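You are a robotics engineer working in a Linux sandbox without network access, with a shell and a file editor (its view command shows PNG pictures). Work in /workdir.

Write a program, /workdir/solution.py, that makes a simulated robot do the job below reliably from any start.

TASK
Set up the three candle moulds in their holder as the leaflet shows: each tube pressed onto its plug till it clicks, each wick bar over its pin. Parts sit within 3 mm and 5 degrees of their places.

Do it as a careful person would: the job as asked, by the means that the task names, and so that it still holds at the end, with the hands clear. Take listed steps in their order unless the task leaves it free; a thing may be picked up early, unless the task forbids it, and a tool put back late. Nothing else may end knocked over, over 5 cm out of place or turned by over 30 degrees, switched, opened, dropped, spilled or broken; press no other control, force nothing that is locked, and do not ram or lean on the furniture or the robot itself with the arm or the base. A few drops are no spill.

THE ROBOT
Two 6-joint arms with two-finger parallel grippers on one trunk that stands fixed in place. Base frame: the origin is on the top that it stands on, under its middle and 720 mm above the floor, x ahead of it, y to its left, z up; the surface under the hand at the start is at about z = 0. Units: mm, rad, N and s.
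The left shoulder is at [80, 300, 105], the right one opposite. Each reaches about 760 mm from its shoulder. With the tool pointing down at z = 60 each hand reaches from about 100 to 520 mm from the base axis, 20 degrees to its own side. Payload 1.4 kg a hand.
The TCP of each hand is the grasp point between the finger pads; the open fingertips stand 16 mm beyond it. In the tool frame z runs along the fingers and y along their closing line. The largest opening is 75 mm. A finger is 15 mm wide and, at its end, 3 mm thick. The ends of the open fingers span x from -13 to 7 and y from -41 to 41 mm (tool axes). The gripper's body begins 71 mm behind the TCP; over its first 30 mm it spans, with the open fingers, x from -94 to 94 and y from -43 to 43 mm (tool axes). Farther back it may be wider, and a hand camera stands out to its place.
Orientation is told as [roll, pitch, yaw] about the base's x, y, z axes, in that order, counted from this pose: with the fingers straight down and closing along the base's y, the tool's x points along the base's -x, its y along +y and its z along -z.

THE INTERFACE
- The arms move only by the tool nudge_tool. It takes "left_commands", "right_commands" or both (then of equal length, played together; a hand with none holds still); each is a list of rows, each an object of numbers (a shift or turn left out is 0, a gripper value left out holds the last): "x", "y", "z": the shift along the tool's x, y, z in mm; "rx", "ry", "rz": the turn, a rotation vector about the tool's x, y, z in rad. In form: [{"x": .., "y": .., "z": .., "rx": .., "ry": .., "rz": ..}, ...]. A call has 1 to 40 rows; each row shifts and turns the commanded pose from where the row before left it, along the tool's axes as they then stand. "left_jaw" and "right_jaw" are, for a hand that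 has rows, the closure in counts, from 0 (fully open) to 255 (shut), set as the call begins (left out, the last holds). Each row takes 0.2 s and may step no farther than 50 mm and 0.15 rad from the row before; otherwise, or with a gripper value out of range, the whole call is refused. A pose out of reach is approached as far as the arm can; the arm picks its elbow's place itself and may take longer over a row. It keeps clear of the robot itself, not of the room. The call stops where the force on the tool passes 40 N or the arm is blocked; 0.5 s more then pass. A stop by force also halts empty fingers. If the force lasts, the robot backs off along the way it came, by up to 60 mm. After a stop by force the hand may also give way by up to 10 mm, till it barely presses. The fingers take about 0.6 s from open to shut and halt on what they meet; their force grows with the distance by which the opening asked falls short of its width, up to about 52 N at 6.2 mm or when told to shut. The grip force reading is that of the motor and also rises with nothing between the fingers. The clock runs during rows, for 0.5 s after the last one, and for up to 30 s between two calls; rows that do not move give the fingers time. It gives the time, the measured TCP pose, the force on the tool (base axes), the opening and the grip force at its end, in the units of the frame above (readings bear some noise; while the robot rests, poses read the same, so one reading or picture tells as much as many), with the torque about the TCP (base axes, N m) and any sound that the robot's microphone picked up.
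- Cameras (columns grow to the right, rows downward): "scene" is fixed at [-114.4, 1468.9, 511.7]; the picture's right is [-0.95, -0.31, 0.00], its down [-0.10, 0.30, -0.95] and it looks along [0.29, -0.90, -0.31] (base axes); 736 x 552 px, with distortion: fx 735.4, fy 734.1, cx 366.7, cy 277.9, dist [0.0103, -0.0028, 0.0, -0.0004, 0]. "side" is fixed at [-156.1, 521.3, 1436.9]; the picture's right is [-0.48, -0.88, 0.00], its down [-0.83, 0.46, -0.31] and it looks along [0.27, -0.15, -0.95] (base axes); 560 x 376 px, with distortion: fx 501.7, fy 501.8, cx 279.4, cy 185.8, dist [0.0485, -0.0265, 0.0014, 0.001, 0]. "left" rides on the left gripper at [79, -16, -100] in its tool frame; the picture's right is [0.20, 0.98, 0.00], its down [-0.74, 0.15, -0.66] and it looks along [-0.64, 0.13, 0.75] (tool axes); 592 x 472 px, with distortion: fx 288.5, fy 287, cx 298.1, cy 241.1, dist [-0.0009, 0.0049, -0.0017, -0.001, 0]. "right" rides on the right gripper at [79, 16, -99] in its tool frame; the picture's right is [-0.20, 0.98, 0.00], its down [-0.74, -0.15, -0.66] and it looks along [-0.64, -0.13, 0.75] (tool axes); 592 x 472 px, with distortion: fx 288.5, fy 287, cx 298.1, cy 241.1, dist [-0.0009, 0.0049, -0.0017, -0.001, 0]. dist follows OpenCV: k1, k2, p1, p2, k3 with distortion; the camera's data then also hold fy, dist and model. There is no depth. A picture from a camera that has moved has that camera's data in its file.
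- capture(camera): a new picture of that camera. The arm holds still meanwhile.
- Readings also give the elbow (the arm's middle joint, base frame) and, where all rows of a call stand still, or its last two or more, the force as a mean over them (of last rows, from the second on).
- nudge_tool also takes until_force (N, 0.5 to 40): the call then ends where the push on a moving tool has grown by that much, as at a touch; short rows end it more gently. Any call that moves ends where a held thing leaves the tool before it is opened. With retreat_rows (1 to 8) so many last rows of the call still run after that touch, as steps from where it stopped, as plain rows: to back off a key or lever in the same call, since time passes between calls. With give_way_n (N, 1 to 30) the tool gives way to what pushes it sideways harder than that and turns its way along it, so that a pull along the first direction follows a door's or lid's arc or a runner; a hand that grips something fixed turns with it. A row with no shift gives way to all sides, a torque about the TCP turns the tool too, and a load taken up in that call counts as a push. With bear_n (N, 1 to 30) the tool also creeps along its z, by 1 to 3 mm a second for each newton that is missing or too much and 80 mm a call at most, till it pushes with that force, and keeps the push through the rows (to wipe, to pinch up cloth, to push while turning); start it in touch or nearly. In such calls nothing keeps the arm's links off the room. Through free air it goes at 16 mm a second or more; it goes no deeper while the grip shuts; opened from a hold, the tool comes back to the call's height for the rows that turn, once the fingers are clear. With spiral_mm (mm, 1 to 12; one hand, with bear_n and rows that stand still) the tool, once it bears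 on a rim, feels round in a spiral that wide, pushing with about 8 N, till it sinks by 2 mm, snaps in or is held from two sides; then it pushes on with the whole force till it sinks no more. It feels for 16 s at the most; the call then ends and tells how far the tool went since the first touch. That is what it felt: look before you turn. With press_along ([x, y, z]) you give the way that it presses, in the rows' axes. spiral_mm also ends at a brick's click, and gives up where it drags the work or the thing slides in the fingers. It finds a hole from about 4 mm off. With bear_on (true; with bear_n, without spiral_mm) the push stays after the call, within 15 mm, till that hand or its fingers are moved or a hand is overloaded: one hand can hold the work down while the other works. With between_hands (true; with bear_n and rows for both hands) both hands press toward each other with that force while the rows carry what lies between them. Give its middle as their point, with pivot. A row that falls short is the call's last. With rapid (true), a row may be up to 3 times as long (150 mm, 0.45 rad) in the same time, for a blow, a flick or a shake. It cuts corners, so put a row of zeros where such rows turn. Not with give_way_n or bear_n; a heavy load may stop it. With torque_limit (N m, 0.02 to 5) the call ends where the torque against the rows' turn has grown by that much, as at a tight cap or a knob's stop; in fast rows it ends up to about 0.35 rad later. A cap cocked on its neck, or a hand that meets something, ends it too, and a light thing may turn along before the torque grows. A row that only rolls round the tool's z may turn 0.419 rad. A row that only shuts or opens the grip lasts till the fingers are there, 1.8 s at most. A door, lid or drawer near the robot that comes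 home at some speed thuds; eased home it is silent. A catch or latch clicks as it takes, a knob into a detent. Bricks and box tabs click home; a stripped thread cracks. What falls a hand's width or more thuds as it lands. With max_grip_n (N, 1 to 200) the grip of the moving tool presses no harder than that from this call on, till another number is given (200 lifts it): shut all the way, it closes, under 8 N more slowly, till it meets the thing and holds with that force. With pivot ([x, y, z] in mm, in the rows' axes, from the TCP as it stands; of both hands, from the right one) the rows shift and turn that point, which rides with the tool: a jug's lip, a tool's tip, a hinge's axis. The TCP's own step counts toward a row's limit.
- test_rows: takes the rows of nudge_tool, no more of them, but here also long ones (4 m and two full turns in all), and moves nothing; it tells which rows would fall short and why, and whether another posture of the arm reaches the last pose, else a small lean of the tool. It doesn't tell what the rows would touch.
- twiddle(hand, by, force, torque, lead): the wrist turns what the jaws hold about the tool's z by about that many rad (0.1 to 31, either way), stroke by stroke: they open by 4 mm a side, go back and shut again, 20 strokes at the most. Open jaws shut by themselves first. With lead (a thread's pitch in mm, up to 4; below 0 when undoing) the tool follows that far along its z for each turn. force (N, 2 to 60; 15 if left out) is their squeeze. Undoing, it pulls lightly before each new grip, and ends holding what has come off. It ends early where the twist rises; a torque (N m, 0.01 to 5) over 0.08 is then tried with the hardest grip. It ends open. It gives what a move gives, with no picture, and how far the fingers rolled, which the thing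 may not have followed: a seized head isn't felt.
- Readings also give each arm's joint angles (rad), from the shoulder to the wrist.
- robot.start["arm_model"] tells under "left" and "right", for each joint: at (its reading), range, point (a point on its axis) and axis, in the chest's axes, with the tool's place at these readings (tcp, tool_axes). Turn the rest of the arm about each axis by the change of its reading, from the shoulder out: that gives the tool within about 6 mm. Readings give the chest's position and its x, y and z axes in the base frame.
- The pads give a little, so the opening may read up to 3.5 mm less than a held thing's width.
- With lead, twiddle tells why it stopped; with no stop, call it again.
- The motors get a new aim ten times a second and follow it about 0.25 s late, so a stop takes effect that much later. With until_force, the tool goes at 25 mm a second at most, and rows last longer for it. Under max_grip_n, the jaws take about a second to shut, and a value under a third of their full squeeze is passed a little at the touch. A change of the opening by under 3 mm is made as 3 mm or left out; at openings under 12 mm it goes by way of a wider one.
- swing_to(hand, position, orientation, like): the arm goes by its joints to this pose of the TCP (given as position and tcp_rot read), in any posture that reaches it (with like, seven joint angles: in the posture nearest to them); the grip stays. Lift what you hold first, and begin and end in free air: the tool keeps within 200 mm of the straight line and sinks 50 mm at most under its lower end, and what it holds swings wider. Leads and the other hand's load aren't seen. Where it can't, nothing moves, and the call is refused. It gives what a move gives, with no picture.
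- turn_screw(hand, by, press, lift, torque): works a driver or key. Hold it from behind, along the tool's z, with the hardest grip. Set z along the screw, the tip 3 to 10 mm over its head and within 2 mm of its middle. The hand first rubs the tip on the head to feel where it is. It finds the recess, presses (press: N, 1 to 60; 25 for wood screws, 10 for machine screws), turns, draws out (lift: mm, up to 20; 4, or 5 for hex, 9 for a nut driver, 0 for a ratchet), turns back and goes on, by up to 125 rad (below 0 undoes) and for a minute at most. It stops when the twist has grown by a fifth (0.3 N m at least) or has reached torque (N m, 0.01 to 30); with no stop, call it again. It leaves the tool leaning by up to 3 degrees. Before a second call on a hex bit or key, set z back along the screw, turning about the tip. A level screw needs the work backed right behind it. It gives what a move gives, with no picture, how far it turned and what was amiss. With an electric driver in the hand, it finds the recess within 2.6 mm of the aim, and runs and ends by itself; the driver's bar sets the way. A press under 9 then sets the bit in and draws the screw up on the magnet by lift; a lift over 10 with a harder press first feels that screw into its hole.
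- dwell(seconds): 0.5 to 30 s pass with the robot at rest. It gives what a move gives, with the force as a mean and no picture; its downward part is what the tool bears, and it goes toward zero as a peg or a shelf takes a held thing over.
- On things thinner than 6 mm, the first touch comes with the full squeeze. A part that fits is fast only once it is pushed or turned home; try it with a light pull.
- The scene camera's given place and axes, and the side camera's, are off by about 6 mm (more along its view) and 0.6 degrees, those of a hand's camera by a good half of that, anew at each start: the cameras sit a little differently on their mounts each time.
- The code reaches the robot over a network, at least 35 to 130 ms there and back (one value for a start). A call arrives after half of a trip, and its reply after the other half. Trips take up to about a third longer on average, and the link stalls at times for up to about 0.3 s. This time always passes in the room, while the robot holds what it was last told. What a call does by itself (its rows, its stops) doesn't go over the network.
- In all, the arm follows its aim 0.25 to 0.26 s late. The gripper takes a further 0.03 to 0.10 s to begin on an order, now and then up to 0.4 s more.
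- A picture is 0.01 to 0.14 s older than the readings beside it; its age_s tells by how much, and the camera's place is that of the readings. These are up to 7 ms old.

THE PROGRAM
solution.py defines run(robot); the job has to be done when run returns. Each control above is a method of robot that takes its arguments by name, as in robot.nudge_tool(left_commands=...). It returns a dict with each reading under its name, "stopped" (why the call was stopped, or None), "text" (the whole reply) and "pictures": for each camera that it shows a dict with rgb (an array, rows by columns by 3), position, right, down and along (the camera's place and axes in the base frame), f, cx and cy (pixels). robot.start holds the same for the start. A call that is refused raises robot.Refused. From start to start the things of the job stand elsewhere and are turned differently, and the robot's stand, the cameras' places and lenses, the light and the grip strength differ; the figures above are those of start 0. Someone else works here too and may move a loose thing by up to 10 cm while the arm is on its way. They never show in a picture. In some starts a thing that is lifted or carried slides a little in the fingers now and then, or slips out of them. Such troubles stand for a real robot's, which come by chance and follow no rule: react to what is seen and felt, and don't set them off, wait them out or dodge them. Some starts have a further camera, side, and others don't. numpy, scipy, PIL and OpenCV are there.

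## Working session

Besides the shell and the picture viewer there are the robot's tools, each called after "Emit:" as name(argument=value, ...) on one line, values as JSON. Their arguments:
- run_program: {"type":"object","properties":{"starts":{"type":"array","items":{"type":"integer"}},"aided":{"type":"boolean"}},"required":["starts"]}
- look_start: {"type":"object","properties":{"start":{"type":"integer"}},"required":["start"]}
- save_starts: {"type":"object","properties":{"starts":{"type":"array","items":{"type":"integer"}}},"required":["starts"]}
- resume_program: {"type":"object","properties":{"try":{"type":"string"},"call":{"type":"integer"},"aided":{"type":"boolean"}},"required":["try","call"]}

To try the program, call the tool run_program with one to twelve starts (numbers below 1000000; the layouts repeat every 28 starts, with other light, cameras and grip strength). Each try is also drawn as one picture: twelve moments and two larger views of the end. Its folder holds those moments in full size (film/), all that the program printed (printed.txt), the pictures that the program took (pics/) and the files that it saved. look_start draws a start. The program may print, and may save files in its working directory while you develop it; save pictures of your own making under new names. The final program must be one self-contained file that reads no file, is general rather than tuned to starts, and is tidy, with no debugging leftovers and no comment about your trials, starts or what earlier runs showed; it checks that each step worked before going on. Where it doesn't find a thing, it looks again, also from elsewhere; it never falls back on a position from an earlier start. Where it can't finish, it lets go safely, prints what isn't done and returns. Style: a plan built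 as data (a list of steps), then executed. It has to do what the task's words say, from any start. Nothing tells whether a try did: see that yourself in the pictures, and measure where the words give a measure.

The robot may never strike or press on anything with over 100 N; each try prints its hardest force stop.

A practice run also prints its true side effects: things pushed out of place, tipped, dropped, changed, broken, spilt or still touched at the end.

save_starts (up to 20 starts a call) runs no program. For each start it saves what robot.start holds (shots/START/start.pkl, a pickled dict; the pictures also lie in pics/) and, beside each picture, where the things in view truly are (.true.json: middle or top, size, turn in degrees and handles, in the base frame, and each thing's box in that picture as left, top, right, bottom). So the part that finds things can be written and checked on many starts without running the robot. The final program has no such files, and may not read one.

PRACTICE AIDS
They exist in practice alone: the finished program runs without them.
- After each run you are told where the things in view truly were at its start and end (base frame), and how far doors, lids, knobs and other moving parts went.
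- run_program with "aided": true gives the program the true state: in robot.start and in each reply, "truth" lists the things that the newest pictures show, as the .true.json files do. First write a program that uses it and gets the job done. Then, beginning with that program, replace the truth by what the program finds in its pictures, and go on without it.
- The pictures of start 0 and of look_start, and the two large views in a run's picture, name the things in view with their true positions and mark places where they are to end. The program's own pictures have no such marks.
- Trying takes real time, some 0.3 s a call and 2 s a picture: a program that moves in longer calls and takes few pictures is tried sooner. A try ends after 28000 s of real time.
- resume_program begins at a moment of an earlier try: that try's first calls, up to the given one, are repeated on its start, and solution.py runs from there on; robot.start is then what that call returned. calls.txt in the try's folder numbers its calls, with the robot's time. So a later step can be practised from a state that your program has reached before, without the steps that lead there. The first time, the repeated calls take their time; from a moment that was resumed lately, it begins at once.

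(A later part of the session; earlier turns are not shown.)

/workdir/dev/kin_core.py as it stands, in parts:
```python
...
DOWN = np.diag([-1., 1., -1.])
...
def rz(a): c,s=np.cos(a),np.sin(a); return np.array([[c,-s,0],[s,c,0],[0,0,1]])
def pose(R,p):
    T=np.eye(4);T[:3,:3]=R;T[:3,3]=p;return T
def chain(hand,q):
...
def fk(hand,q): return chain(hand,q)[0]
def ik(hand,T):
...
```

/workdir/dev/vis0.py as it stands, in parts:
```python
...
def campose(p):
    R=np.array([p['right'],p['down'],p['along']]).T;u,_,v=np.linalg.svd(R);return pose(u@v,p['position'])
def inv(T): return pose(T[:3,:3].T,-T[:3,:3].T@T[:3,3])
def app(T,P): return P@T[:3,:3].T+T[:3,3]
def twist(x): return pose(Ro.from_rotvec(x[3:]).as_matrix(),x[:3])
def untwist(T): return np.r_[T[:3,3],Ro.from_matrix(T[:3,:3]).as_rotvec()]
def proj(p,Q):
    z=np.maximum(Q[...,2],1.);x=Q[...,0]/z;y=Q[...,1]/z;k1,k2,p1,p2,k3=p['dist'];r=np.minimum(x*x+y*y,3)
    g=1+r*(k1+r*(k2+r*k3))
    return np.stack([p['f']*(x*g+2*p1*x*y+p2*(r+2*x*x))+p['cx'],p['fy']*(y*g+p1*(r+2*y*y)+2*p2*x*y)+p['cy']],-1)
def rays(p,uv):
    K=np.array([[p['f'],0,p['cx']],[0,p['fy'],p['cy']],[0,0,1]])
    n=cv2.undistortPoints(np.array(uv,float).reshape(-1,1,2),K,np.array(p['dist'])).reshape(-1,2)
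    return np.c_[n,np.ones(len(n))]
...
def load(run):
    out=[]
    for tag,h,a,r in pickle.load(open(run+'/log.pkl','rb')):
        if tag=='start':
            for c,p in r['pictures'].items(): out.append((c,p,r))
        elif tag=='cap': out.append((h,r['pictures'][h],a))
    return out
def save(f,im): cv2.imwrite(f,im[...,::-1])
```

View /workdir/pics/a.png

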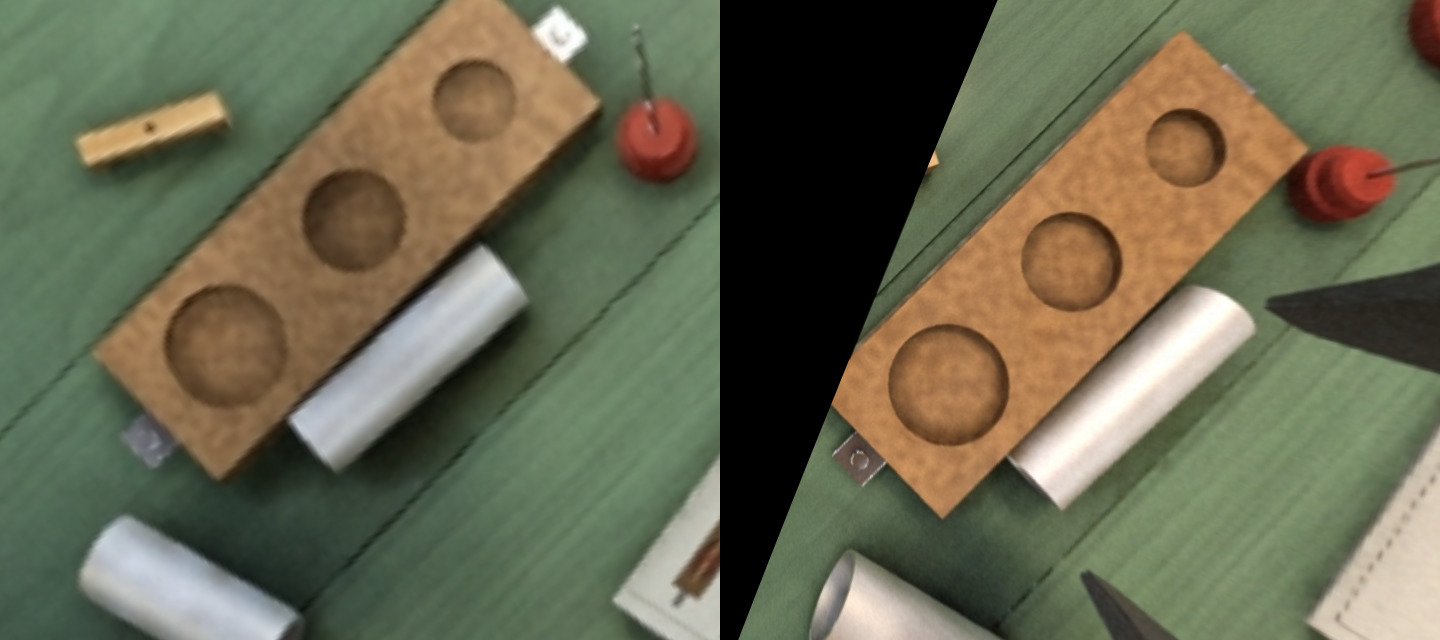

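```bash
cd /workdir; cat >> dev/vis0.py <<'E'
def unit(v): return v/np.maximum(np.linalg.norm(v,axis=-1,keepdims=True),1e-9)
def feat(p):
    if 'feat' not in p:
        a=np.log(p['rgb'].astype(np.float32)+12)
        p['feat']=np.dstack([cv2.GaussianBlur(a.mean(2),(0,0),.7),2*cv2.GaussianBlur(a[...,0]-a[...,1],(0,0),.9),1.5*cv2.GaussianBlur(a[...,1]-a[...,2],(0,0),.9)])
    return p['feat']
def seg(a,b,n):
    t=(np.arange(n)+.5)/n;a=np.array(a,float);b=np.array(b,float);return a+t[:,None]*(b-a),np.tile(unit(b-a),(n,1))
def ring(c,r,n):
    t=np.arange(n)*2*np.pi/n;return np.array(c)+r*np.c_[np.cos(t),np.sin(t),0*t],np.c_[-np.sin(t),np.cos(t),0*t]
def box(lo,hi,eye,ns):
    out=[];B=np.array([lo,hi],float)
    for ax in range(3):
        u,v=(ax+1)%3,(ax+2)%3
        for i in (0,1):
            for j in (0,1):
                a=np.zeros(3);a[u]=B[i,u];a[v]=B[j,v];b=a.copy();a[ax]=B[0,ax];b[ax]=B[1,ax]
                f1=(eye[u]-B[i,u])*(2*i-1);f2=(eye[v]-B[j,v])*(2*j-1);d=np.linalg.norm(eye-(a+b)/2)
                P,T=seg(a,b,ns[ax]);vis=max(f1,f2)>0
                if ax<2 and a[2]==B[0,2] and max(f1,f2)<.25*d: vis=False
                out.append((P,T,np.full(len(P),vis)))
    return out
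def cat(L): return [np.concatenate(x) for x in zip(*L)]
def gripmask(p):
    if 'grip' not in p:
        a=cv2.GaussianBlur(p['rgb'],(0,0),1).astype(int);m=((a.max(2)-a.min(2)<14+.08*a.max(2))&(a.max(2)<130)).astype(np.uint8)
        m=cv2.morphologyEx(m,cv2.MORPH_OPEN,np.ones((3,3)));n,l=cv2.connectedComponents(m);k=np.bincount(l[-40:].ravel())[1:].argmax()+1
        p['grip']=cv2.dilate((l==k).astype(np.uint8),np.ones((9,9)))>0 if p['f']<300 else m*0>0
    return p['grip']
def profiles(p,T,P,Tg,vis,rng,step=.5):
    Q=app(T,P);uv=proj(p,Q);t=unit(proj(p,app(T,P+.2*Tg))-uv);n=np.c_[-t[:,1],t[:,0]];h,w=p['rgb'].shape[:2]
    ok=vis&(Q[:,2]>20)&(uv[:,0]>3)&(uv[:,0]<w-4)&(uv[:,1]>5)&(uv[:,1]<h-4)
    idx=np.nonzero(ok)[0];idx=idx[~gripmask(p)[uv[idx,1].astype(int),uv[idx,0].astype(int)]]
    if len(idx)==0: return idx,uv[idx],n[idx],None,None
    s=np.arange(-rng-1,rng+1.01,step);X=0
    for k in (-1.5,0,1.5):
        g=(uv[idx,None]+s[None,:,None]*n[idx,None]+k*t[idx,None]).astype(np.float32)
        X=X+cv2.remap(feat(p),g[...,0],g[...,1],cv2.INTER_LINEAR,borderMode=cv2.BORDER_REPLICATE)/3
    k=int(round(1/step));G=np.linalg.norm(X[:,2*k:]-X[:,:-2*k],axis=2)
    return idx,uv[idx],n[idx],s[k:-k],G
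def match(p,T,P,Tg,vis,rng,thr=.1):
    idx,uv,n,s,G=profiles(p,T,P,Tg,vis,rng)
    if len(idx)==0: return idx,uv,n,np.zeros(0)
    pk=np.zeros_like(G);pk[:,1:-1]=np.where((G[:,1:-1]>=G[:,:-2])&(G[:,1:-1]>G[:,2:]),G[:,1:-1],0)
    k=np.clip((np.minimum(pk,.4)*np.exp(-.5*(s/rng)**2)).argmax(1),1,len(s)-2);i=np.arange(len(k));a,b,c=G[i,k-1],G[i,k],G[i,k+1]
    off=s[k]+.5*np.clip(.5*(a-c)/np.minimum(a-2*b+c,-1e-6),-1,1);g=pk[i,k]>thr
    return idx[g],(uv+off[:,None]*n)[g],n[g],np.minimum(b[g],.3)/.3
def coarse(p,T,P,Tg,vis,R=36):
    F=feat(p);gx=cv2.Sobel(F,-1,1,0)/4;gy=cv2.Sobel(F,-1,0,1)/4;gm=gripmask(p);gx[gm]=0;gy[gm]=0;best=(-1,)
    h,w=gm.shape;E=[]
    for k in range(8):
        a=k*np.pi/8;e=np.minimum(np.maximum(np.linalg.norm(gx*np.cos(a)+gy*np.sin(a),axis=2)-.7*np.linalg.norm(gy*np.cos(a)-gx*np.sin(a),axis=2),0),.25).astype(np.float32)
        E.append(cv2.copyMakeBorder(cv2.GaussianBlur(cv2.dilate(e,np.ones((3,3))),(0,0),1.5),2*R,2*R,2*R,2*R,0))
    for roll in np.radians([-4,-2,0,2,4]):
      for sc in (-8,0,8):
        U=twist(np.array([0,0,sc,0,0,roll]))@T;Q=app(U,P);uv=proj(p,Q);t=proj(p,app(U,P+.2*Tg))-uv;k=np.round(np.arctan2(t[:,0],-t[:,1])/(np.pi/8)).astype(int)%8
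        ok=vis&(Q[:,2]>20)&(uv[:,0]>-R+1)&(uv[:,0]<w+R-2)&(uv[:,1]>-R+1)&(uv[:,1]<h+R-2);S=np.zeros((2*R+1,2*R+1))
        for (u,v),kk in zip(np.round(uv[ok]).astype(int),k[ok]): S+=E[kk][v+R:v+3*R+1,u+R:u+3*R+1]
        j=np.unravel_index(S.argmax(),S.shape)
        if S.max()>best[0]:
            c=np.clip(uv[ok],0,[w,h]).mean(0) if ok.any() else np.array([w/2,h/2]);r=unit(rays(p,[c,c+[j[1]-R,j[0]-R]]));best=(S.max(),twist(np.r_[0,0,0,np.cross(r[0],r[1])])@U)
    return best[1]
def fitpose(p,T,model,rngs=(8,5,3,2,2)):
    for rng in rngs:
        P,Tg,vis=model(inv(T)[:3,3]);idx,uv,n,w=match(p,T,P,Tg,vis,rng)
        if len(idx)<20: return T,0,9,None
        for it in range(4):
            f=lambda x:((proj(p,app(twist(x)@T,P[idx]))-uv)*n).sum(1)
            r=f(np.zeros(6));J=np.array([(f(e*1e-4)-r)/1e-4 for e in np.eye(6)]).T;W=w/(1+(r/(.2*rng))**2)
            H=J.T@(J*W[:,None]);T=twist(-np.linalg.solve(H+np.diag([.01]*3+[100]*3),J.T@(W*r)))@T
    return T,(abs(r)<1).sum(),np.median(abs(r)),H
def draw(p,T,P,vis,im=None,k=1,col=(0,255,255)):
    if im is None: im=cv2.resize(p['rgb'],None,fx=k,fy=k,interpolation=cv2.INTER_CUBIC)
    Q=app(T,P)
    for u in proj(p,Q[vis&(Q[:,2]>10)]): 
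        if abs(u).max()<3000: cv2.circle(im,tuple(np.round((u+.5)*k-.5).astype(int)),1 if k>2 else 0,col,-1)
    return im
def holder_model(g):
    def m(eye):
        L=box([g[0],-g[2]/2,0],[g[1],g[2]/2,g[3]],eye,(50,20,4))
        for x,r in zip(g[4:7],g[7:10]): L.append((*ring([x,0,g[3]],r,48),np.ones(48,bool)))
        return cat(L)
    return m
def sheet(ims,cols):
    ims=list(ims)
    while len(ims)%cols: ims.append(np.zeros_like(ims[0]))
    return np.vstack([np.hstack(ims[i:i+cols]) for i in range(0,len(ims),cols)])
E
cat > dev/t.py <<'E'
from vis0 import *
D=load('runs/005_start4')
g=np.array([-133,133,88,20,-88,0,85,31,26,21.])
Hw=pose(rz(np.radians(44.5)),[377,190,0]);out=[]
for i,(c,p,r) in enumerate(D):
    if c!='left' or i<3: continue
    T0=inv(campose(p))@Hw;m=holder_model(g)
    T=coarse(p,T0,*m(inv(T0)[:3,3]));T,n,e,H=fitpose(p,T,m)
    out.append([i,T,n,e])
for it in range(4):
    A=np.zeros((10,10));b=np.zeros(10)
    for o in out:
        p=D[o[0]][1];m=holder_model(g);T,n,e,H=fitpose(p,o[1],m,(3,2,2));o[1:]=T,n,e
        if n<110: continue
        eye=inv(T)[:3,3];idx,uv,nn,w=match(p,T,*m(eye),2.5)
        f=lambda x:((proj(p,app(twist(x[:6])@T,holder_model(g+x[6:])(eye)[0][idx]))-uv)*nn).sum(1)
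        r=f(np.zeros(16));J=np.array([(f(e*1e-4)-r)/1e-4 for e in np.eye(16)]).T;W=w/(1+(r/.5)**2);H=J.T@(J*W[:,None]);v=J.T@(W*r)
        K=H[6:,:6]@np.linalg.inv(H[:6,:6]);A+=H[6:,6:]-K@H[:6,6:];b+=v[6:]-K@v[:6]
    A[5,5]+=1e9;A[4,4]+=1e9
    g=g-np.linalg.solve(A,b);print(g)
for i,T,n,e in out:
    C=Hw@inv(T);C0=campose(D[i][1]);print(i,n,round(e,2),C[:3,3]-C0[:3,3],np.degrees(untwist(C@inv(C0))[3:]))
pickle.dump((g,out),open('dev/fit5.pkl','wb'))
E
python3 dev/t.py
```

```text
[-134.51  129.5    88.18   20.06  -88.     -0.     83.66   30.45   25.43   20.53]
[-136.15  128.05   88.35   20.65  -88.     -0.     83.27   30.21   25.3    20.4 ]
[-136.89  127.76   88.45   21.07  -88.     -0.     83.2    30.18   25.29   20.39]
[-137.03  127.66   88.49   21.15  -88.     -0.     83.16   30.18   25.29   20.38]
4 106 0.11 [ 1.38 -8.23  2.28] [2.24 2.84 0.64]
7 219 0.11 [ 1.1   9.22 -0.1 ] [2.86 0.89 0.34]
8 272 0.12 [2.92 8.7  4.26] [2.88 0.68 0.02]
9 239 0.1 [3.62 5.97 6.91] [ 2.91  0.73 -0.45]
10 237 0.11 [3.64 5.98 7.62] [ 2.83  0.7  -0.46]
11 192 0.12 [ 4.3  -0.98  2.16] [ 3.29  1.17 -0.51]
12 173 0.12 [ 8.5  11.07  8.82] [ 2.62  0.5  -0.06]
13 108 0.1 [ 5.89 13.75  5.38] [ 2.91 -0.67 -0.23]
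14 57 0.27 [25.44 -2.96 23.17] [ 8.1   7.85 -1.13]
15 100 0.1 [ 2.75  5.   -1.57] [ 3.5  -0.26 -0.73]
16 0 9 [0.56 5.26 6.01] [ 3.47 -9.06 -2.54]
17 0 9 [-0.86  7.1   3.58] [4.06 0.98 0.79]
18 103 0.09 [ 4.76 13.11  4.54] [ 2.96 -0.8  -0.54]
19 293 0.19 [5.93 2.55 6.02] [ 2.53  1.24 -0.45]
20 179 0.13 [6.12 2.96 7.72] [ 2.54  1.26 -0.34]
21 119 0.1 [10.56 -6.31  0.49] [ 2.66  2.16 -0.51]
22 149 0.1 [12.98 10.33  8.61] [ 2.26  0.95 -0.12]
23 306 0.17 [0.57 3.23 0.19] [2.28 1.56 0.11]
24 104 0.08 [-1.45 -4.94  0.69] [2.26 2.24 0.47]
25 96 0.12 [-2.68 -3.92 -1.97] [1.84 2.32 0.82]
26 0 9 [-7.9  -1.1   0.62] [2.07 2.41 0.48]
27 0 9 [ 7.9   1.06 -0.64] [ 5.46 -5.55  7.4 ]
32 273 0.13 [ 5.69 10.65 -0.42] [1.59 2.59 0.02]
33 240 0.17 [ 2.63 12.7   0.83] [2.14 2.16 0.29]
34 288 0.11 [ 6.62  0.05 -9.25] [2.79 1.2  0.45]
35 238 0.14 [8.15 5.51 6.65] [ 1.86  1.94 -0.29]
36 279 0.13 [13.39  9.36  9.45] [ 2.11 -1.16 -0.67]
37 285 0.12 [ 6.54 10.83  5.72] [ 2.5  -0.48 -0.72]
38 251 0.15 [ 9.29 12.5   3.98] [ 2.11 -0.68 -0.11]
39 178 0.15 [ 8.   16.47 -1.82] [2.13 0.79 0.25]
40 274 0.14 [14.5  -0.48  3.59] [ 3.3  -0.61 -0.13]
41 253 0.15 [3.97 0.34 5.33] [ 1.65  2.67 -0.54]
42 276 0.14 [ 3.89 14.38 -0.  ] [2.   1.23 0.43]
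43 280 0.16 [11.34  4.17  6.96] [ 2.55  0.39 -0.14]
44 196 0.07 [11.85  8.59  7.8 ] [ 2.89 -0.06 -0.23]
45 276 0.12 [11.16 -1.8  -7.93] [2.26 1.72 0.8 ]
46 287 0.18 [ 9.59  4.04 -7.42] [3.48 0.25 0.48]
47 232 0.12 [13.72 -0.81  8.68] [ 2.29 -0.22 -0.97]
48 222 0.07 [9.08 6.93 8.09] [ 2.39 -0.67 -0.72]
49 166 0.08 [11.17 10.3   7.7 ] [ 2.3  -0.99 -0.47]
50 297 0.14 [7.73 8.49 7.36] [ 2.41  1.09 -0.45]
51 232 0.17 [10.46 11.44  1.72] [ 2.06 -0.7   0.21]
52 278 0.16 [6.18 4.92 7.89] [ 2.21  1.45 -0.38]
53 275 0.16 [ 4.93  3.85 -5.28] [ 3.27  0.12 -0.05]
54 187 0.1 [19.41 -5.39 -2.94] [ 2.28  3.07 -1.47]
55 333 0.16 [ 5.59 13.34 -3.21] [ 2.72 -0.16  0.46]
56 290 0.15 [11.49 -4.95  1.15] [ 0.66  2.74 -1.26]
57 239 0.11 [ 8.6  -1.56  2.76] [ 3.49  1.42 -0.39]
58 247 0.12 [ 6.11 11.71 -2.26] [ 1.57  2.73 -0.15]
59 212 0.09 [10.6   9.33  4.2 ] [ 2.59 -1.17 -0.15]
60 242 0.17 [ 8.51  6.36 -9.25] [ 2.85 -1.23 -0.3 ]
61 227 0.13 [8.57 9.21 3.26] [2.64 1.17 0.04]
62 216 0.1 [ 9.61 -4.58 -1.66] [ 3.1   1.88 -0.97]
63 278 0.1 [11.78 -0.06 -4.8 ] [3.   2.14 0.46]
64 239 0.13 [5.89 5.61 4.69] [ 2.57  1.24 -0.01]
65 157 0.26 [10.6  -6.39  0.82] [4.43 3.03 0.53]
66 295 0.16 [10.62 -1.84  2.57] [ 0.81  3.15 -0.65]
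67 244 0.13 [ 6.92  4.4  -8.26] [3.23 1.   0.75]
68 307 0.13 [ 7.28  6.29 -7.22] [3.34 0.02 0.31]
69 254 0.17 [5.03 6.43 2.95] [ 2.95  0.43 -0.38]
70 189 0.1 [14.51 -6.29  0.44] [ 3.32  3.17 -0.63]
71 261 0.12 [12.1  -6.9   0.27] [ 1.16  3.65 -0.04]
72 247 0.15 [11.64 -5.93 -0.13] [ 2.12  2.62 -0.53]
73 264 0.14 [20.34 -9.6  -2.76] [ 1.46  4.09 -0.57]
74 188 0.1 [ 9.1  11.39  3.83] [2.19 1.49 0.06]
75 197 0.13 [12.75  2.82  3.55] [2.98 2.5  0.41]
76 331 0.14 [4.51 8.79 1.38] [ 2.77 -0.18 -0.24]
77 329 0.15 [ 4.3   5.26 -1.95] [ 3.07  0.45 -0.25]
78 235 0.11 [18.61 -7.04 -5.28] [1.82 4.04 0.34]
79 294 0.14 [ 9.35 -0.95  0.61] [3.27 1.82 0.05]
80 223 0.15 [10.01 10.99 -1.22] [1.98 1.47 0.63]
81 262 0.15 [ 5.31 -1.27 -1.96] [ 2.44  1.31 -0.52]
```

```bash
cd /workdir; cat > dev/t.py <<'E'
from vis0 import *
from scipy.optimize import least_squares
D=load('runs/005_start4');g,out=pickle.load(open('dev/fit5.pkl','rb'))
out=[o for o in out if o[2]>170]
h='left'
M0=np.mean([inv(pose(Ro.from_euler('xyz',D[o[0]][2][h+'_tcp_rot']).as_matrix()@DOWN,D[o[0]][2][h+'_position']))@campose(D[o[0]][1]) for o in out],0);u,_,v=np.linalg.svd(M0[:3,:3]);M0[:3,:3]=u@v
print(M0.round(4).tolist())
Q=[ik(h,campose(D[o[0]][1])@inv(M0)) for o in out]
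print(np.std([q-np.array(D[o[0]][2][h+'_joint angles'])[[0,1,3,4,5,6]] for q,o in zip(Q,out)],0)*1000)
def tau(q):
    T,P,A=chain(h,q)
    ms=[(1.4,(P[1]+P[2])/2,2),(1.,(P[2]+P[3])/2,3),(.45,(P[3]+P[4])/2,4),(.35,P[4]+T[:3,2]*20,5),(.7,app(T,np.array([-40,0,-90.])),6)]
    return np.array([sum(A[j]@np.cross(c-P[j],[0,0,-9.81*m]) for m,c,k in ms if j<k) for j in range(6)])/1000
TA=[tau(q) for q in Q]
log=pickle.load(open('runs/005_start4/log.pkl','rb'));cm=[None]*4;last=None;prev=None
for tag,hh,a,r in log[1:]:
    if tag=='cap': cm.append((last,prev))
    else: prev=last;last=ik(h,a)
DIR=[np.sign(cm[o[0]][0]-cm[o[0]][1]) if cm[o[0]][1] is not None else np.zeros(6) for o in out]
ERR=[cm[o[0]][0]-q for o,q in zip(out,Q)]
def res(x,use):
    R=[];Hw=pose(rz(np.radians(44.5)+x[2]),[377+x[0],190+x[1],x[40]])
    for o,q,t,d,e in zip(out,Q,TA,DIR,ERR):
        qq=q+x[4:10]+x[16:22]*t+x[22:28]*np.tanh(t/.1)+x[28:34]*d+x[34:40]*(q-np.mean(Q,0))+x[41:47]*np.sin(q)+x[47:53]*np.cos(q)+x[53:59]*e
        C=fk(h,qq)@M0@twist(x[10:16]);T=o[1].copy();T[:3,3]*=1+x[3]
        E=inv(Hw)@C@T;R.append(np.r_[E[:3,3],np.degrees(untwist(E)[3:])*4])
    return np.array(R)
names={'base':list(range(0,10)),'mount':list(range(10,16)),'sag':list(range(17,22)),'play':list(range(23,28)),'dir':list(range(28,34)),'gain':list(range(34,40)),'z':[40],'sin':list(range(41,53)),'err':list(range(53,59))}
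for use in [['base'],['base','mount'],['base','mount','sag'],['base','mount','sag','play'],['base','mount','sag','play','dir'],['base','mount','sag','play','err'],['base','mount','sag','play','dir','gain'],['base','mount','sag','play','dir','sin']]:
    idx=sum((names[u] for u in use),[])
    sc=np.r_[10,10,.03,.02,[.05]*6,3,3,3,.01,.01,.01,[.01]*6,[.02]*6,[.01]*6,[.02]*6,5,[.02]*12,[.5]*6]
    def f(y):
        x=np.zeros(59);x[idx]=y*sc[idx];return np.r_[res(x,use).ravel(),y*.3]
    s=least_squares(f,np.zeros(len(idx)),loss='soft_l1');x=np.zeros(59);x[idx]=s.x*sc[idx];R=res(x,use)
    print(use,'rms mm',R[:,:3].std(0),'deg',R[:,3:].std(0)/4,'scale %.4f'%x[3],x[:2])
    for u in use: print('    ',u,np.degrees(x[names[u]][-6:]) if u!='mount' else (x[10:13],np.degrees(x[13:16])))
print(np.min(TA,0),np.max(TA,0),np.degrees(np.std(ERR,0)),np.degrees(np.mean(ERR,0)))
E
python3 dev/t.py
```

```text
[[0.2032, -0.7385, -0.6429, 76.9816], [0.9791, 0.1532, 0.1335, -15.7793], [-0.0001, -0.6566, 0.7542, -97.1584], [0.0, 0.0, 0.0, 1.0]]
[0.98 1.14 1.63 1.31 0.74 1.04]
['base'] rms mm [2.57 2.51 1.86] deg [0.46 0.32 0.21] scale -0.0107 [-16.04   0.52]
     base [ 0.13 -0.98  1.36  1.92  1.91  0.63]
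['base', 'mount'] rms mm [0.93 1.33 0.61] deg [0.38 0.22 0.17] scale 0.0302 [-14.96   1.03]
     base [ 0.23 -0.16  0.53  2.15  1.9   0.69]
     mount (array([ -0.36,  -0.73, -13.48]), array([-0.42,  0.03,  0.08]))
['base', 'mount', 'sag'] rms mm [0.83 0.78 0.49] deg [0.36 0.19 0.16] scale 0.0266 [-15.34   1.19]
     base [ 0.25 -0.46  0.84  2.25  1.91  0.7 ]
     mount (array([ -0.25,  -1.6 , -11.63]), array([-0.36,  0.03,  0.06]))
     sag [ 0.03 -0.09  0.75  0.48  0.2 ]
['base', 'mount', 'sag', 'play'] rms mm [0.69 0.62 0.51] deg [0.36 0.17 0.16] scale 0.0260 [-15.69   1.38]
     base [ 0.25 -0.46  0.96  2.11  1.93  0.69]
     mount (array([ -0.2 ,  -1.28, -11.92]), array([-0.37,  0.04,  0.06]))
     sag [ 0.03 -0.1   0.4  -0.16  0.  ]
     play [-0.07  0.15  0.19  0.2   0.13]
['base', 'mount', 'sag', 'play', 'dir'] rms mm [0.43 0.51 0.47] deg [0.35 0.17 0.07] scale 0.0254 [-15.   1.]
     base [ 0.25 -0.3   0.65  2.14  1.92  0.71]
     mount (array([ -0.18,  -1.43, -11.65]), array([-0.37,  0.04,  0.06]))
     sag [ 0.03 -0.07  0.35 -0.07 -0.  ]
     play [-0.05  0.1   0.2   0.18 -0.07]
     dir [-0.14 -0.05 -0.01 -0.02 -0.02 -0.05]
['base', 'mount', 'sag', 'play', 'err'] rms mm [0.64 0.58 0.48] deg [0.35 0.18 0.11] scale 0.0258 [-15.57   1.41]
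     base [ 0.34 -0.47  0.93  2.07  1.92  0.71]
     mount (array([ -0.16,  -1.27, -12.03]), array([-0.38,  0.05,  0.07]))
     sag [ 0.04 -0.1   0.39 -0.27  0.  ]
     play [-0.08  0.15  0.2   0.24 -0.02]
     err [-20.04  -4.48  -1.11  -2.8   -1.07  -8.33]
['base', 'mount', 'sag', 'play', 'dir', 'gain'] rms mm [0.4  0.4  0.44] deg [0.35 0.17 0.07] scale 0.0297 [-14.28   0.82]
     base [ 0.25 -0.71  0.58  2.2   1.92  0.7 ]
     mount (array([ -0.14,  -1.54, -12.47]), array([-0.37,  0.04,  0.06]))
     sag [ 0.15 -0.11  0.59 -0.02 -0.  ]
     play [-0.12  0.09  0.17  0.18 -0.2 ]
     dir [-0.15 -0.04 -0.01 -0.05 -0.02 -0.04]
     gain [ 0.06 -0.77  0.41  0.72  0.1  -0.02]
['base', 'mount', 'sag', 'play', 'dir', 'sin'] rms mm [0.4  0.36 0.45] deg [0.35 0.17 0.07] scale 0.0300 [-14.35   0.73]
     base [ 0.13 -0.29  0.43  2.    1.91  0.7 ]
     mount (array([ -0.13,  -1.53, -12.53]), array([-0.37,  0.04,  0.06]))
     sag [ 0.13 -0.11  0.61 -0.04 -0.  ]
     play [-0.05  0.07  0.16  0.18 -0.19]
     dir [-0.15 -0.04 -0.01 -0.04 -0.02 -0.04]
     sin [ 0.1  -0.4  -0.46 -0.59 -0.1  -0.01]
[ 0.    0.51  4.52 -0.38 -0.44 -0.02] [0.   8.06 5.98 1.13 0.49 0.02] [0.25 0.6  0.62 0.52 0.56 0.59] [ 0.35  0.03  0.01 -0.26  0.1   0.31]
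```

```bash
cd /workdir; cat >> dev/vis0.py <<'E'
def hidden_lathe(P,eye,prof):
    d=unit(eye-P);s=np.r_[np.arange(.6,8,.6),np.arange(8,80,1.5)];X=P[:,None]+d[:,None]*s[None,:,None]
    r=np.interp(X[...,2],[z+1e-4*i for i,(_,z) in enumerate(prof)],[r for r,_ in prof],left=-1,right=-1)
    return ((np.hypot(X[...,0],X[...,1])<r-.1)&(X[...,2]>prof[0][1]+.05)).any(1)
def lathe(prof,eye,n=48,rings=None):
    L=[];a=np.arctan2(eye[1],eye[0]);d=np.hypot(eye[0],eye[1])
    for i,(r,z) in enumerate(prof):
        if rings is None or i in rings: L.append(ring([0,0,z],r,n))
    for (r0,z0),(r1,z1) in zip(prof,prof[1:]):
        if abs(r0-r1)<1e-6 and z1-z0>3:
            for sg in (-1,1):
                b=a+sg*np.arccos(min(r0/d,1));u=np.array([np.cos(b),np.sin(b),0])*r0;L.append(seg(u+[0,0,z0],u+[0,0,z1],6 if z1-z0<30 else 30))
    P,T=cat(L);return P,T,~hidden_lathe(P,eye,prof)
E
cat > dev/t.py <<'E'
from vis0 import *
from scipy.optimize import least_squares
D=load('runs/005_start4');g,out=pickle.load(open('dev/fit5.pkl','rb'))
h='left';k=90/88
M0=np.array([[0.2032, -0.7385, -0.6429, 76.9816], [0.9791, 0.1532, 0.1335, -15.7793], [-0.0001, -0.6566, 0.7542, -97.1584], [0.0, 0.0, 0.0, 1.0]])
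g=g*k;print(g)
out=[o for o in out if o[2]>170];M=[]
for o in out:
    T=o[1].copy();T[:3,3]*=k;p=D[o[0]][1];eye=inv(T)[:3,3];idx,uv,nn,w=match(p,T,*holder_model(g)(eye),2.5);M.append((p,eye,idx,uv,nn,w,ik(h,campose(p)@inv(M0)),T))
# free camera pose, shared geometry and lens
x=np.zeros(10+3);Ts=[m[-1] for m in M]
for it in range(5):
    A=np.zeros((13,13));b=np.zeros(13);tot=[]
    for j,(p,eye,idx,uv,nn,w,q,T) in enumerate(M):
        def f(y):
            z=x+y[6:];pp=dict(p);pp['f']=p['f']+z[10];pp['fy']=p['fy']+z[10];pp['cx']+=z[11];pp['cy']+=z[12]
            return ((proj(pp,app(twist(y[:6])@Ts[j],holder_model(g+z[:10])(eye)[0][idx]))-uv)*nn).sum(1)
        for _ in range(2):
            r=f(np.zeros(19));J=np.array([(f(e*1e-4)-r)/1e-4 for e in np.eye(19)]).T;W=w/(1+(r/.4)**2);H=J.T@(J*W[:,None]);v=J.T@(W*r)
            if _==0: Ts[j]=twist(-np.linalg.solve(H[:6,:6],v[:6]))@Ts[j]
        K=H[6:,:6]@np.linalg.inv(H[:6,:6]);A+=H[6:,6:]-K@H[:6,6:];b+=v[6:]-K@v[:6];tot+=list(abs(r))
    A[5,5]+=1e9;A[4,4]+=1e9;x-=np.linalg.solve(A,b);print(g+x[:10],x[10:],np.median(tot))
ims=[]
for j in [1,2,8,12,20,25]:
    p=M[j][0];P,Tg,vis=holder_model(g+x[:10])(M[j][1]);ims.append(draw(p,Ts[j],P,vis)[:340])
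save('pics/a.png',sheet(ims,3))
E
python3 dev/t.py
```

```text
[-140.14  130.56   90.5    21.63  -90.     -0.     85.05   30.86   25.86   20.84]
[-140.22  130.46   90.49   21.68  -90.      0.     85.     30.87   25.85   20.83] [ 1.1  -0.21 -0.51] 0.13301392419472574
[-140.25  130.45   90.52   21.68  -90.      0.     85.     30.87   25.85   20.83] [ 1.22 -0.32 -0.62] 0.1496576282435918
[-140.26  130.43   90.52   21.69  -90.      0.     84.99   30.87   25.85   20.83] [ 1.31 -0.31 -0.68] 0.1379685280737088
[-140.26  130.42   90.51   21.69  -90.      0.     84.99   30.87   25.85   20.83] [ 1.37 -0.31 -0.71] 0.13380091528064966
[-140.26  130.42   90.5    21.7   -90.      0.     84.98   30.87   25.85   20.83] [ 1.41 -0.3  -0.72] 0.1314123888049645
```

View /workdir/pics/a.png

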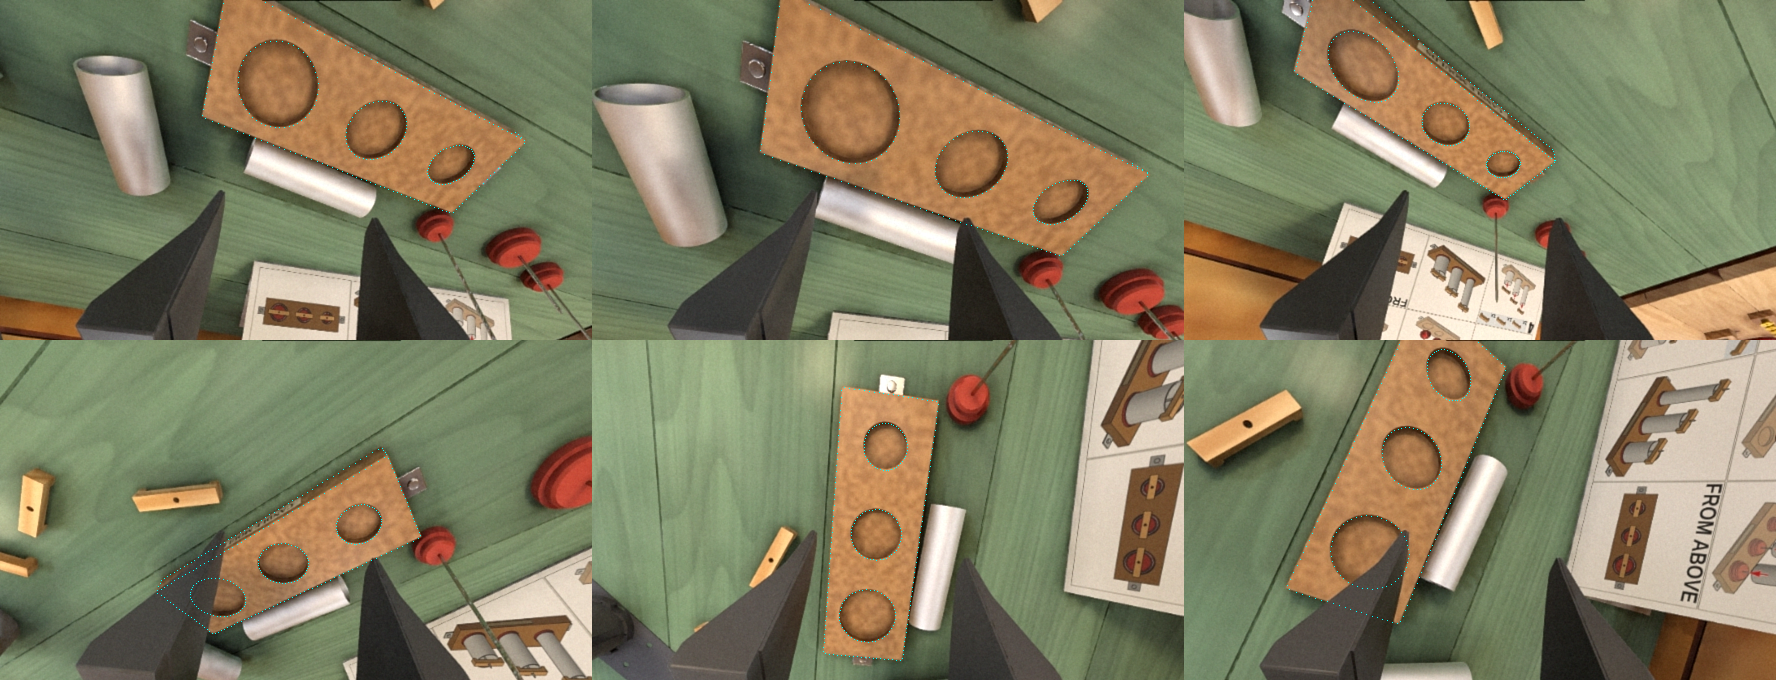

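```bash
cd /workdir; cat > dev/t.py <<'E'
from vis0 import *
D=load('runs/005_start4');g,out=pickle.load(open('dev/fit5.pkl','rb'))
g=np.array([-140.2,130.2,90.4,22,-90,0,85,30.87,25.87,20.87]);V=[]
for o in out:
    if o[2]<170: continue
    T=o[1].copy();T[:3,3]*=90/88;p=D[o[0]][1];T,n,e,H=fitpose(p,T,holder_model(g),(2,2,2));V.append((p,T))
Hw=pose(rz(np.radians(44.5)),[362,191,0])
def multi(model,x,views,rngs,damp=.05):
    for rng in rngs:
        M=[]
        for p,T in views:
            eye=inv(T)[:3,3];P,Tg,vis=model(x,eye,None);M.append((p,T,eye,*match(p,T,P,Tg,vis,rng,.06)))
        M=[m for m in M if len(m[3])>10];w=np.concatenate([m[-1] for m in M])
        f=lambda x:np.concatenate([((proj(p,app(T,model(x,eye,1)[0][idx]))-uv)*n).sum(1) for p,T,eye,idx,uv,n,_ in M])
        r=f(x);J=np.array([(f(x+e*1e-3)-r)/1e-3 for e in np.eye(len(x))]).T;r0=r;dx=0*x
        for _ in range(5):
            r=r0+J@dx;W=w/(1+(r/(.2*rng))**2);dx=dx-np.linalg.solve(J.T@(J*W[:,None])+damp*np.eye(len(x)),J.T@(W*r))
        x=x+dx
    print(x,np.median(abs(r)),len(r));return x
def plug(x,eye,fast):
    c=np.r_[x[:2],0];prof=[(x[2],0),(x[2],x[3]),(x[4],x[3]),(x[4],x[5]),(x[6],x[7])]
    if fast:
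        import vis0;old=vis0.hidden_lathe;vis0.hidden_lathe=lambda P,e,p:np.zeros(len(P),bool)
    P,T,v=lathe([(prof[0][0],0),prof[1]],eye-c);P2,T2,v2=lathe([prof[2],prof[3],prof[4]],eye-c)
    P=np.r_[P,P2];T=np.r_[T,T2]
    if fast: vis0.hidden_lathe=old;return P+c,T,None
    return P+c,T,~hidden_lathe(P,eye-c,prof)
c=app(inv(Hw),np.array([522,232,0.]));print(c)
vs=sorted(V,key=lambda v:np.linalg.norm(inv(v[1])[:3,3]-c))
vs=[v for v in vs if (lambda u,q:q[2]>0 and 20<u[0]<570 and 20<u[1]<300 and not gripmask(v[0])[int(u[1]),int(u[0])])(proj(v[0],app(v[1],c)),app(v[1],c))][:16]
x=multi(plug,np.array([c[0],c[1],20,13,15.8,20,14.3,24]),vs,(6,6,),1000)
x=multi(plug,x,vs,(4,3,2,1.5,1.5,1,1,1))
ims=[]
def crop(p,T,P,vis,c,half):
    im=draw(p,T,P,vis,k=6);u=(proj(p,app(T,c))*6).astype(int);hh=int(half*288*6/app(T,c)[2]);im=cv2.copyMakeBorder(im,600,600,600,600,0)[u[1]+600-hh:u[1]+600+hh,u[0]+600-hh:u[0]+600+hh];return cv2.resize(im,(400,400))
for p,T in vs[:4]:
    P,Tg,vis=plug(x,inv(T)[:3,3],None);ims.append(crop(p,T,P,vis,np.r_[x[:2],12],32))
def bar(x,eye,fast):
    B=pose(rz(x[2]/30),[x[0],x[1],0]);e=app(inv(B),eye);L,W,H,fh,fl,r=x[3:9]
    parts=box([-L/2,-W/2,fh],[L/2,W/2,H],e,(24,6,4))+box([-L/2,-W/2,0],[-L/2+fl,W/2,fh],e,(3,6,3))+box([L/2-fl,-W/2,0],[L/2,W/2,fh],e,(3,6,3))+[(*ring([0,0,H],r,16),np.ones(16,bool))]
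    P,T,v=cat(parts)
    if not fast:
        X=P[:,None]+unit(e-P)[:,None]*np.arange(.7,30,.5)[None,:,None];ins=(abs(X[...,0])<L/2-.05)&(abs(X[...,1])<W/2-.05)&(X[...,2]<H-.05)&((X[...,2]>fh+.05)|(abs(X[...,0])>L/2-fl+.05));v&=~ins.any(1)&~((abs(P[:,2]-fh)<.01)&(abs(P[:,0])>L/2-fl))
    return app(B,P),T@B[:3,:3].T,v
c=app(inv(Hw),np.array([267,235,0.]))
vs=sorted(V,key=lambda v:np.linalg.norm(inv(v[1])[:3,3]-c))
vs=[v for v in vs if (lambda u,q:q[2]>0 and 30<u[0]<560 and 30<u[1]<300 and not gripmask(v[0])[int(u[1]),int(u[0])])(proj(v[0],app(v[1],c)),app(v[1],c))][:24]
x=multi(bar,np.array([c[0],c[1],np.radians(19-44.5)*30,74,14,17,5,8,2.5]),vs,(6,6),1000)
x=multi(bar,x,vs,(4,3,2,1.5,1.5,1,1,1))
for p,T in vs[:8:2]:
    P,Tg,vis=bar(x,inv(T)[:3,3],None);ims.append(crop(p,T,P,vis,np.r_[x[:2],8],45))
save('pics/a.png',sheet(ims,4))
E
python3 dev/t.py
```

```text
[142.86 -82.9    0.  ]
[142.46 -81.59  20.22  12.61  16.07  19.64  14.04  23.56] 2.3771144926879413 2642
[138.92 -75.24  19.22  15.9   15.48  20.61  13.05  23.68] 0.2683844573905622 1689
[-36.86  98.48 -13.64  74.02  13.9   17.01   4.94   7.95   1.59] 2.7371366482678594 1664
[-36.73  99.59 -13.25  72.08  14.79  17.13   4.41   4.63   2.14] 0.32238148800068 448
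```

View /workdir/pics/a.png

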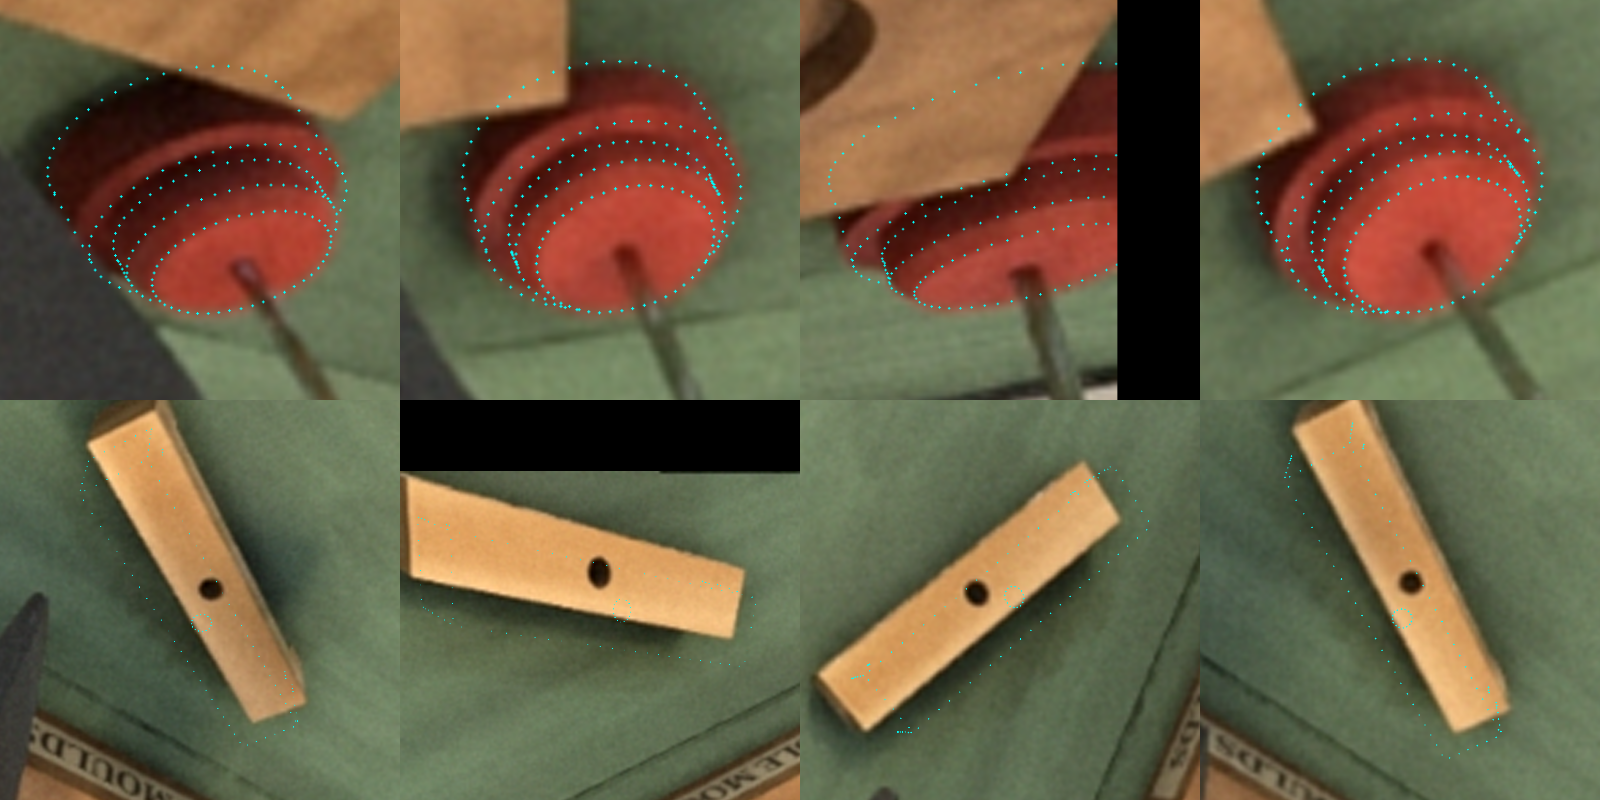

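```bash
cd /workdir; sed -i 's/c=app(inv(Hw),np.array(\[522,232,0.\]));print(c)/c=np.array([138.9,-75.2,0])/; s/20,13,15.8,20,14.3,24\]),vs,(6,6,),1000)/20,12,15.8,19,14,22]),vs,(2,2,),100)/; s/x=multi(plug,x,vs,(4,3,2,1.5,1.5,1,1,1))/x=multi(plug,x,vs,(1.5,1.5,1,1,1,1,1))/; s/c=app(inv(Hw),np.array(\[267,235,0.\]))/c=np.array([-41,105,0.])/; s/vs,(6,6),1000)/vs,(6,6,4,4),100)/; s/74,14,17,5,8,2.5/74,14,17,5,7,2.2/' dev/t.py; python3 dev/t.py
```

```text
[139.06 -75.36  19.79  12.37  15.33  20.25  14.12  22.6 ] 0.3592246166718682 2443
[138.6  -74.85  19.87  12.93  15.2   20.73  14.49  22.62] 0.22233894883231103 1817
[-40.1  107.18 -13.66  74.04  14.41  17.23   6.32   7.67   2.14] 0.4207077480628276 2454
[-40.06 107.24 -13.67  74.1   14.71  17.4    6.71   7.77   2.12] 0.21022029860294988 1693
```

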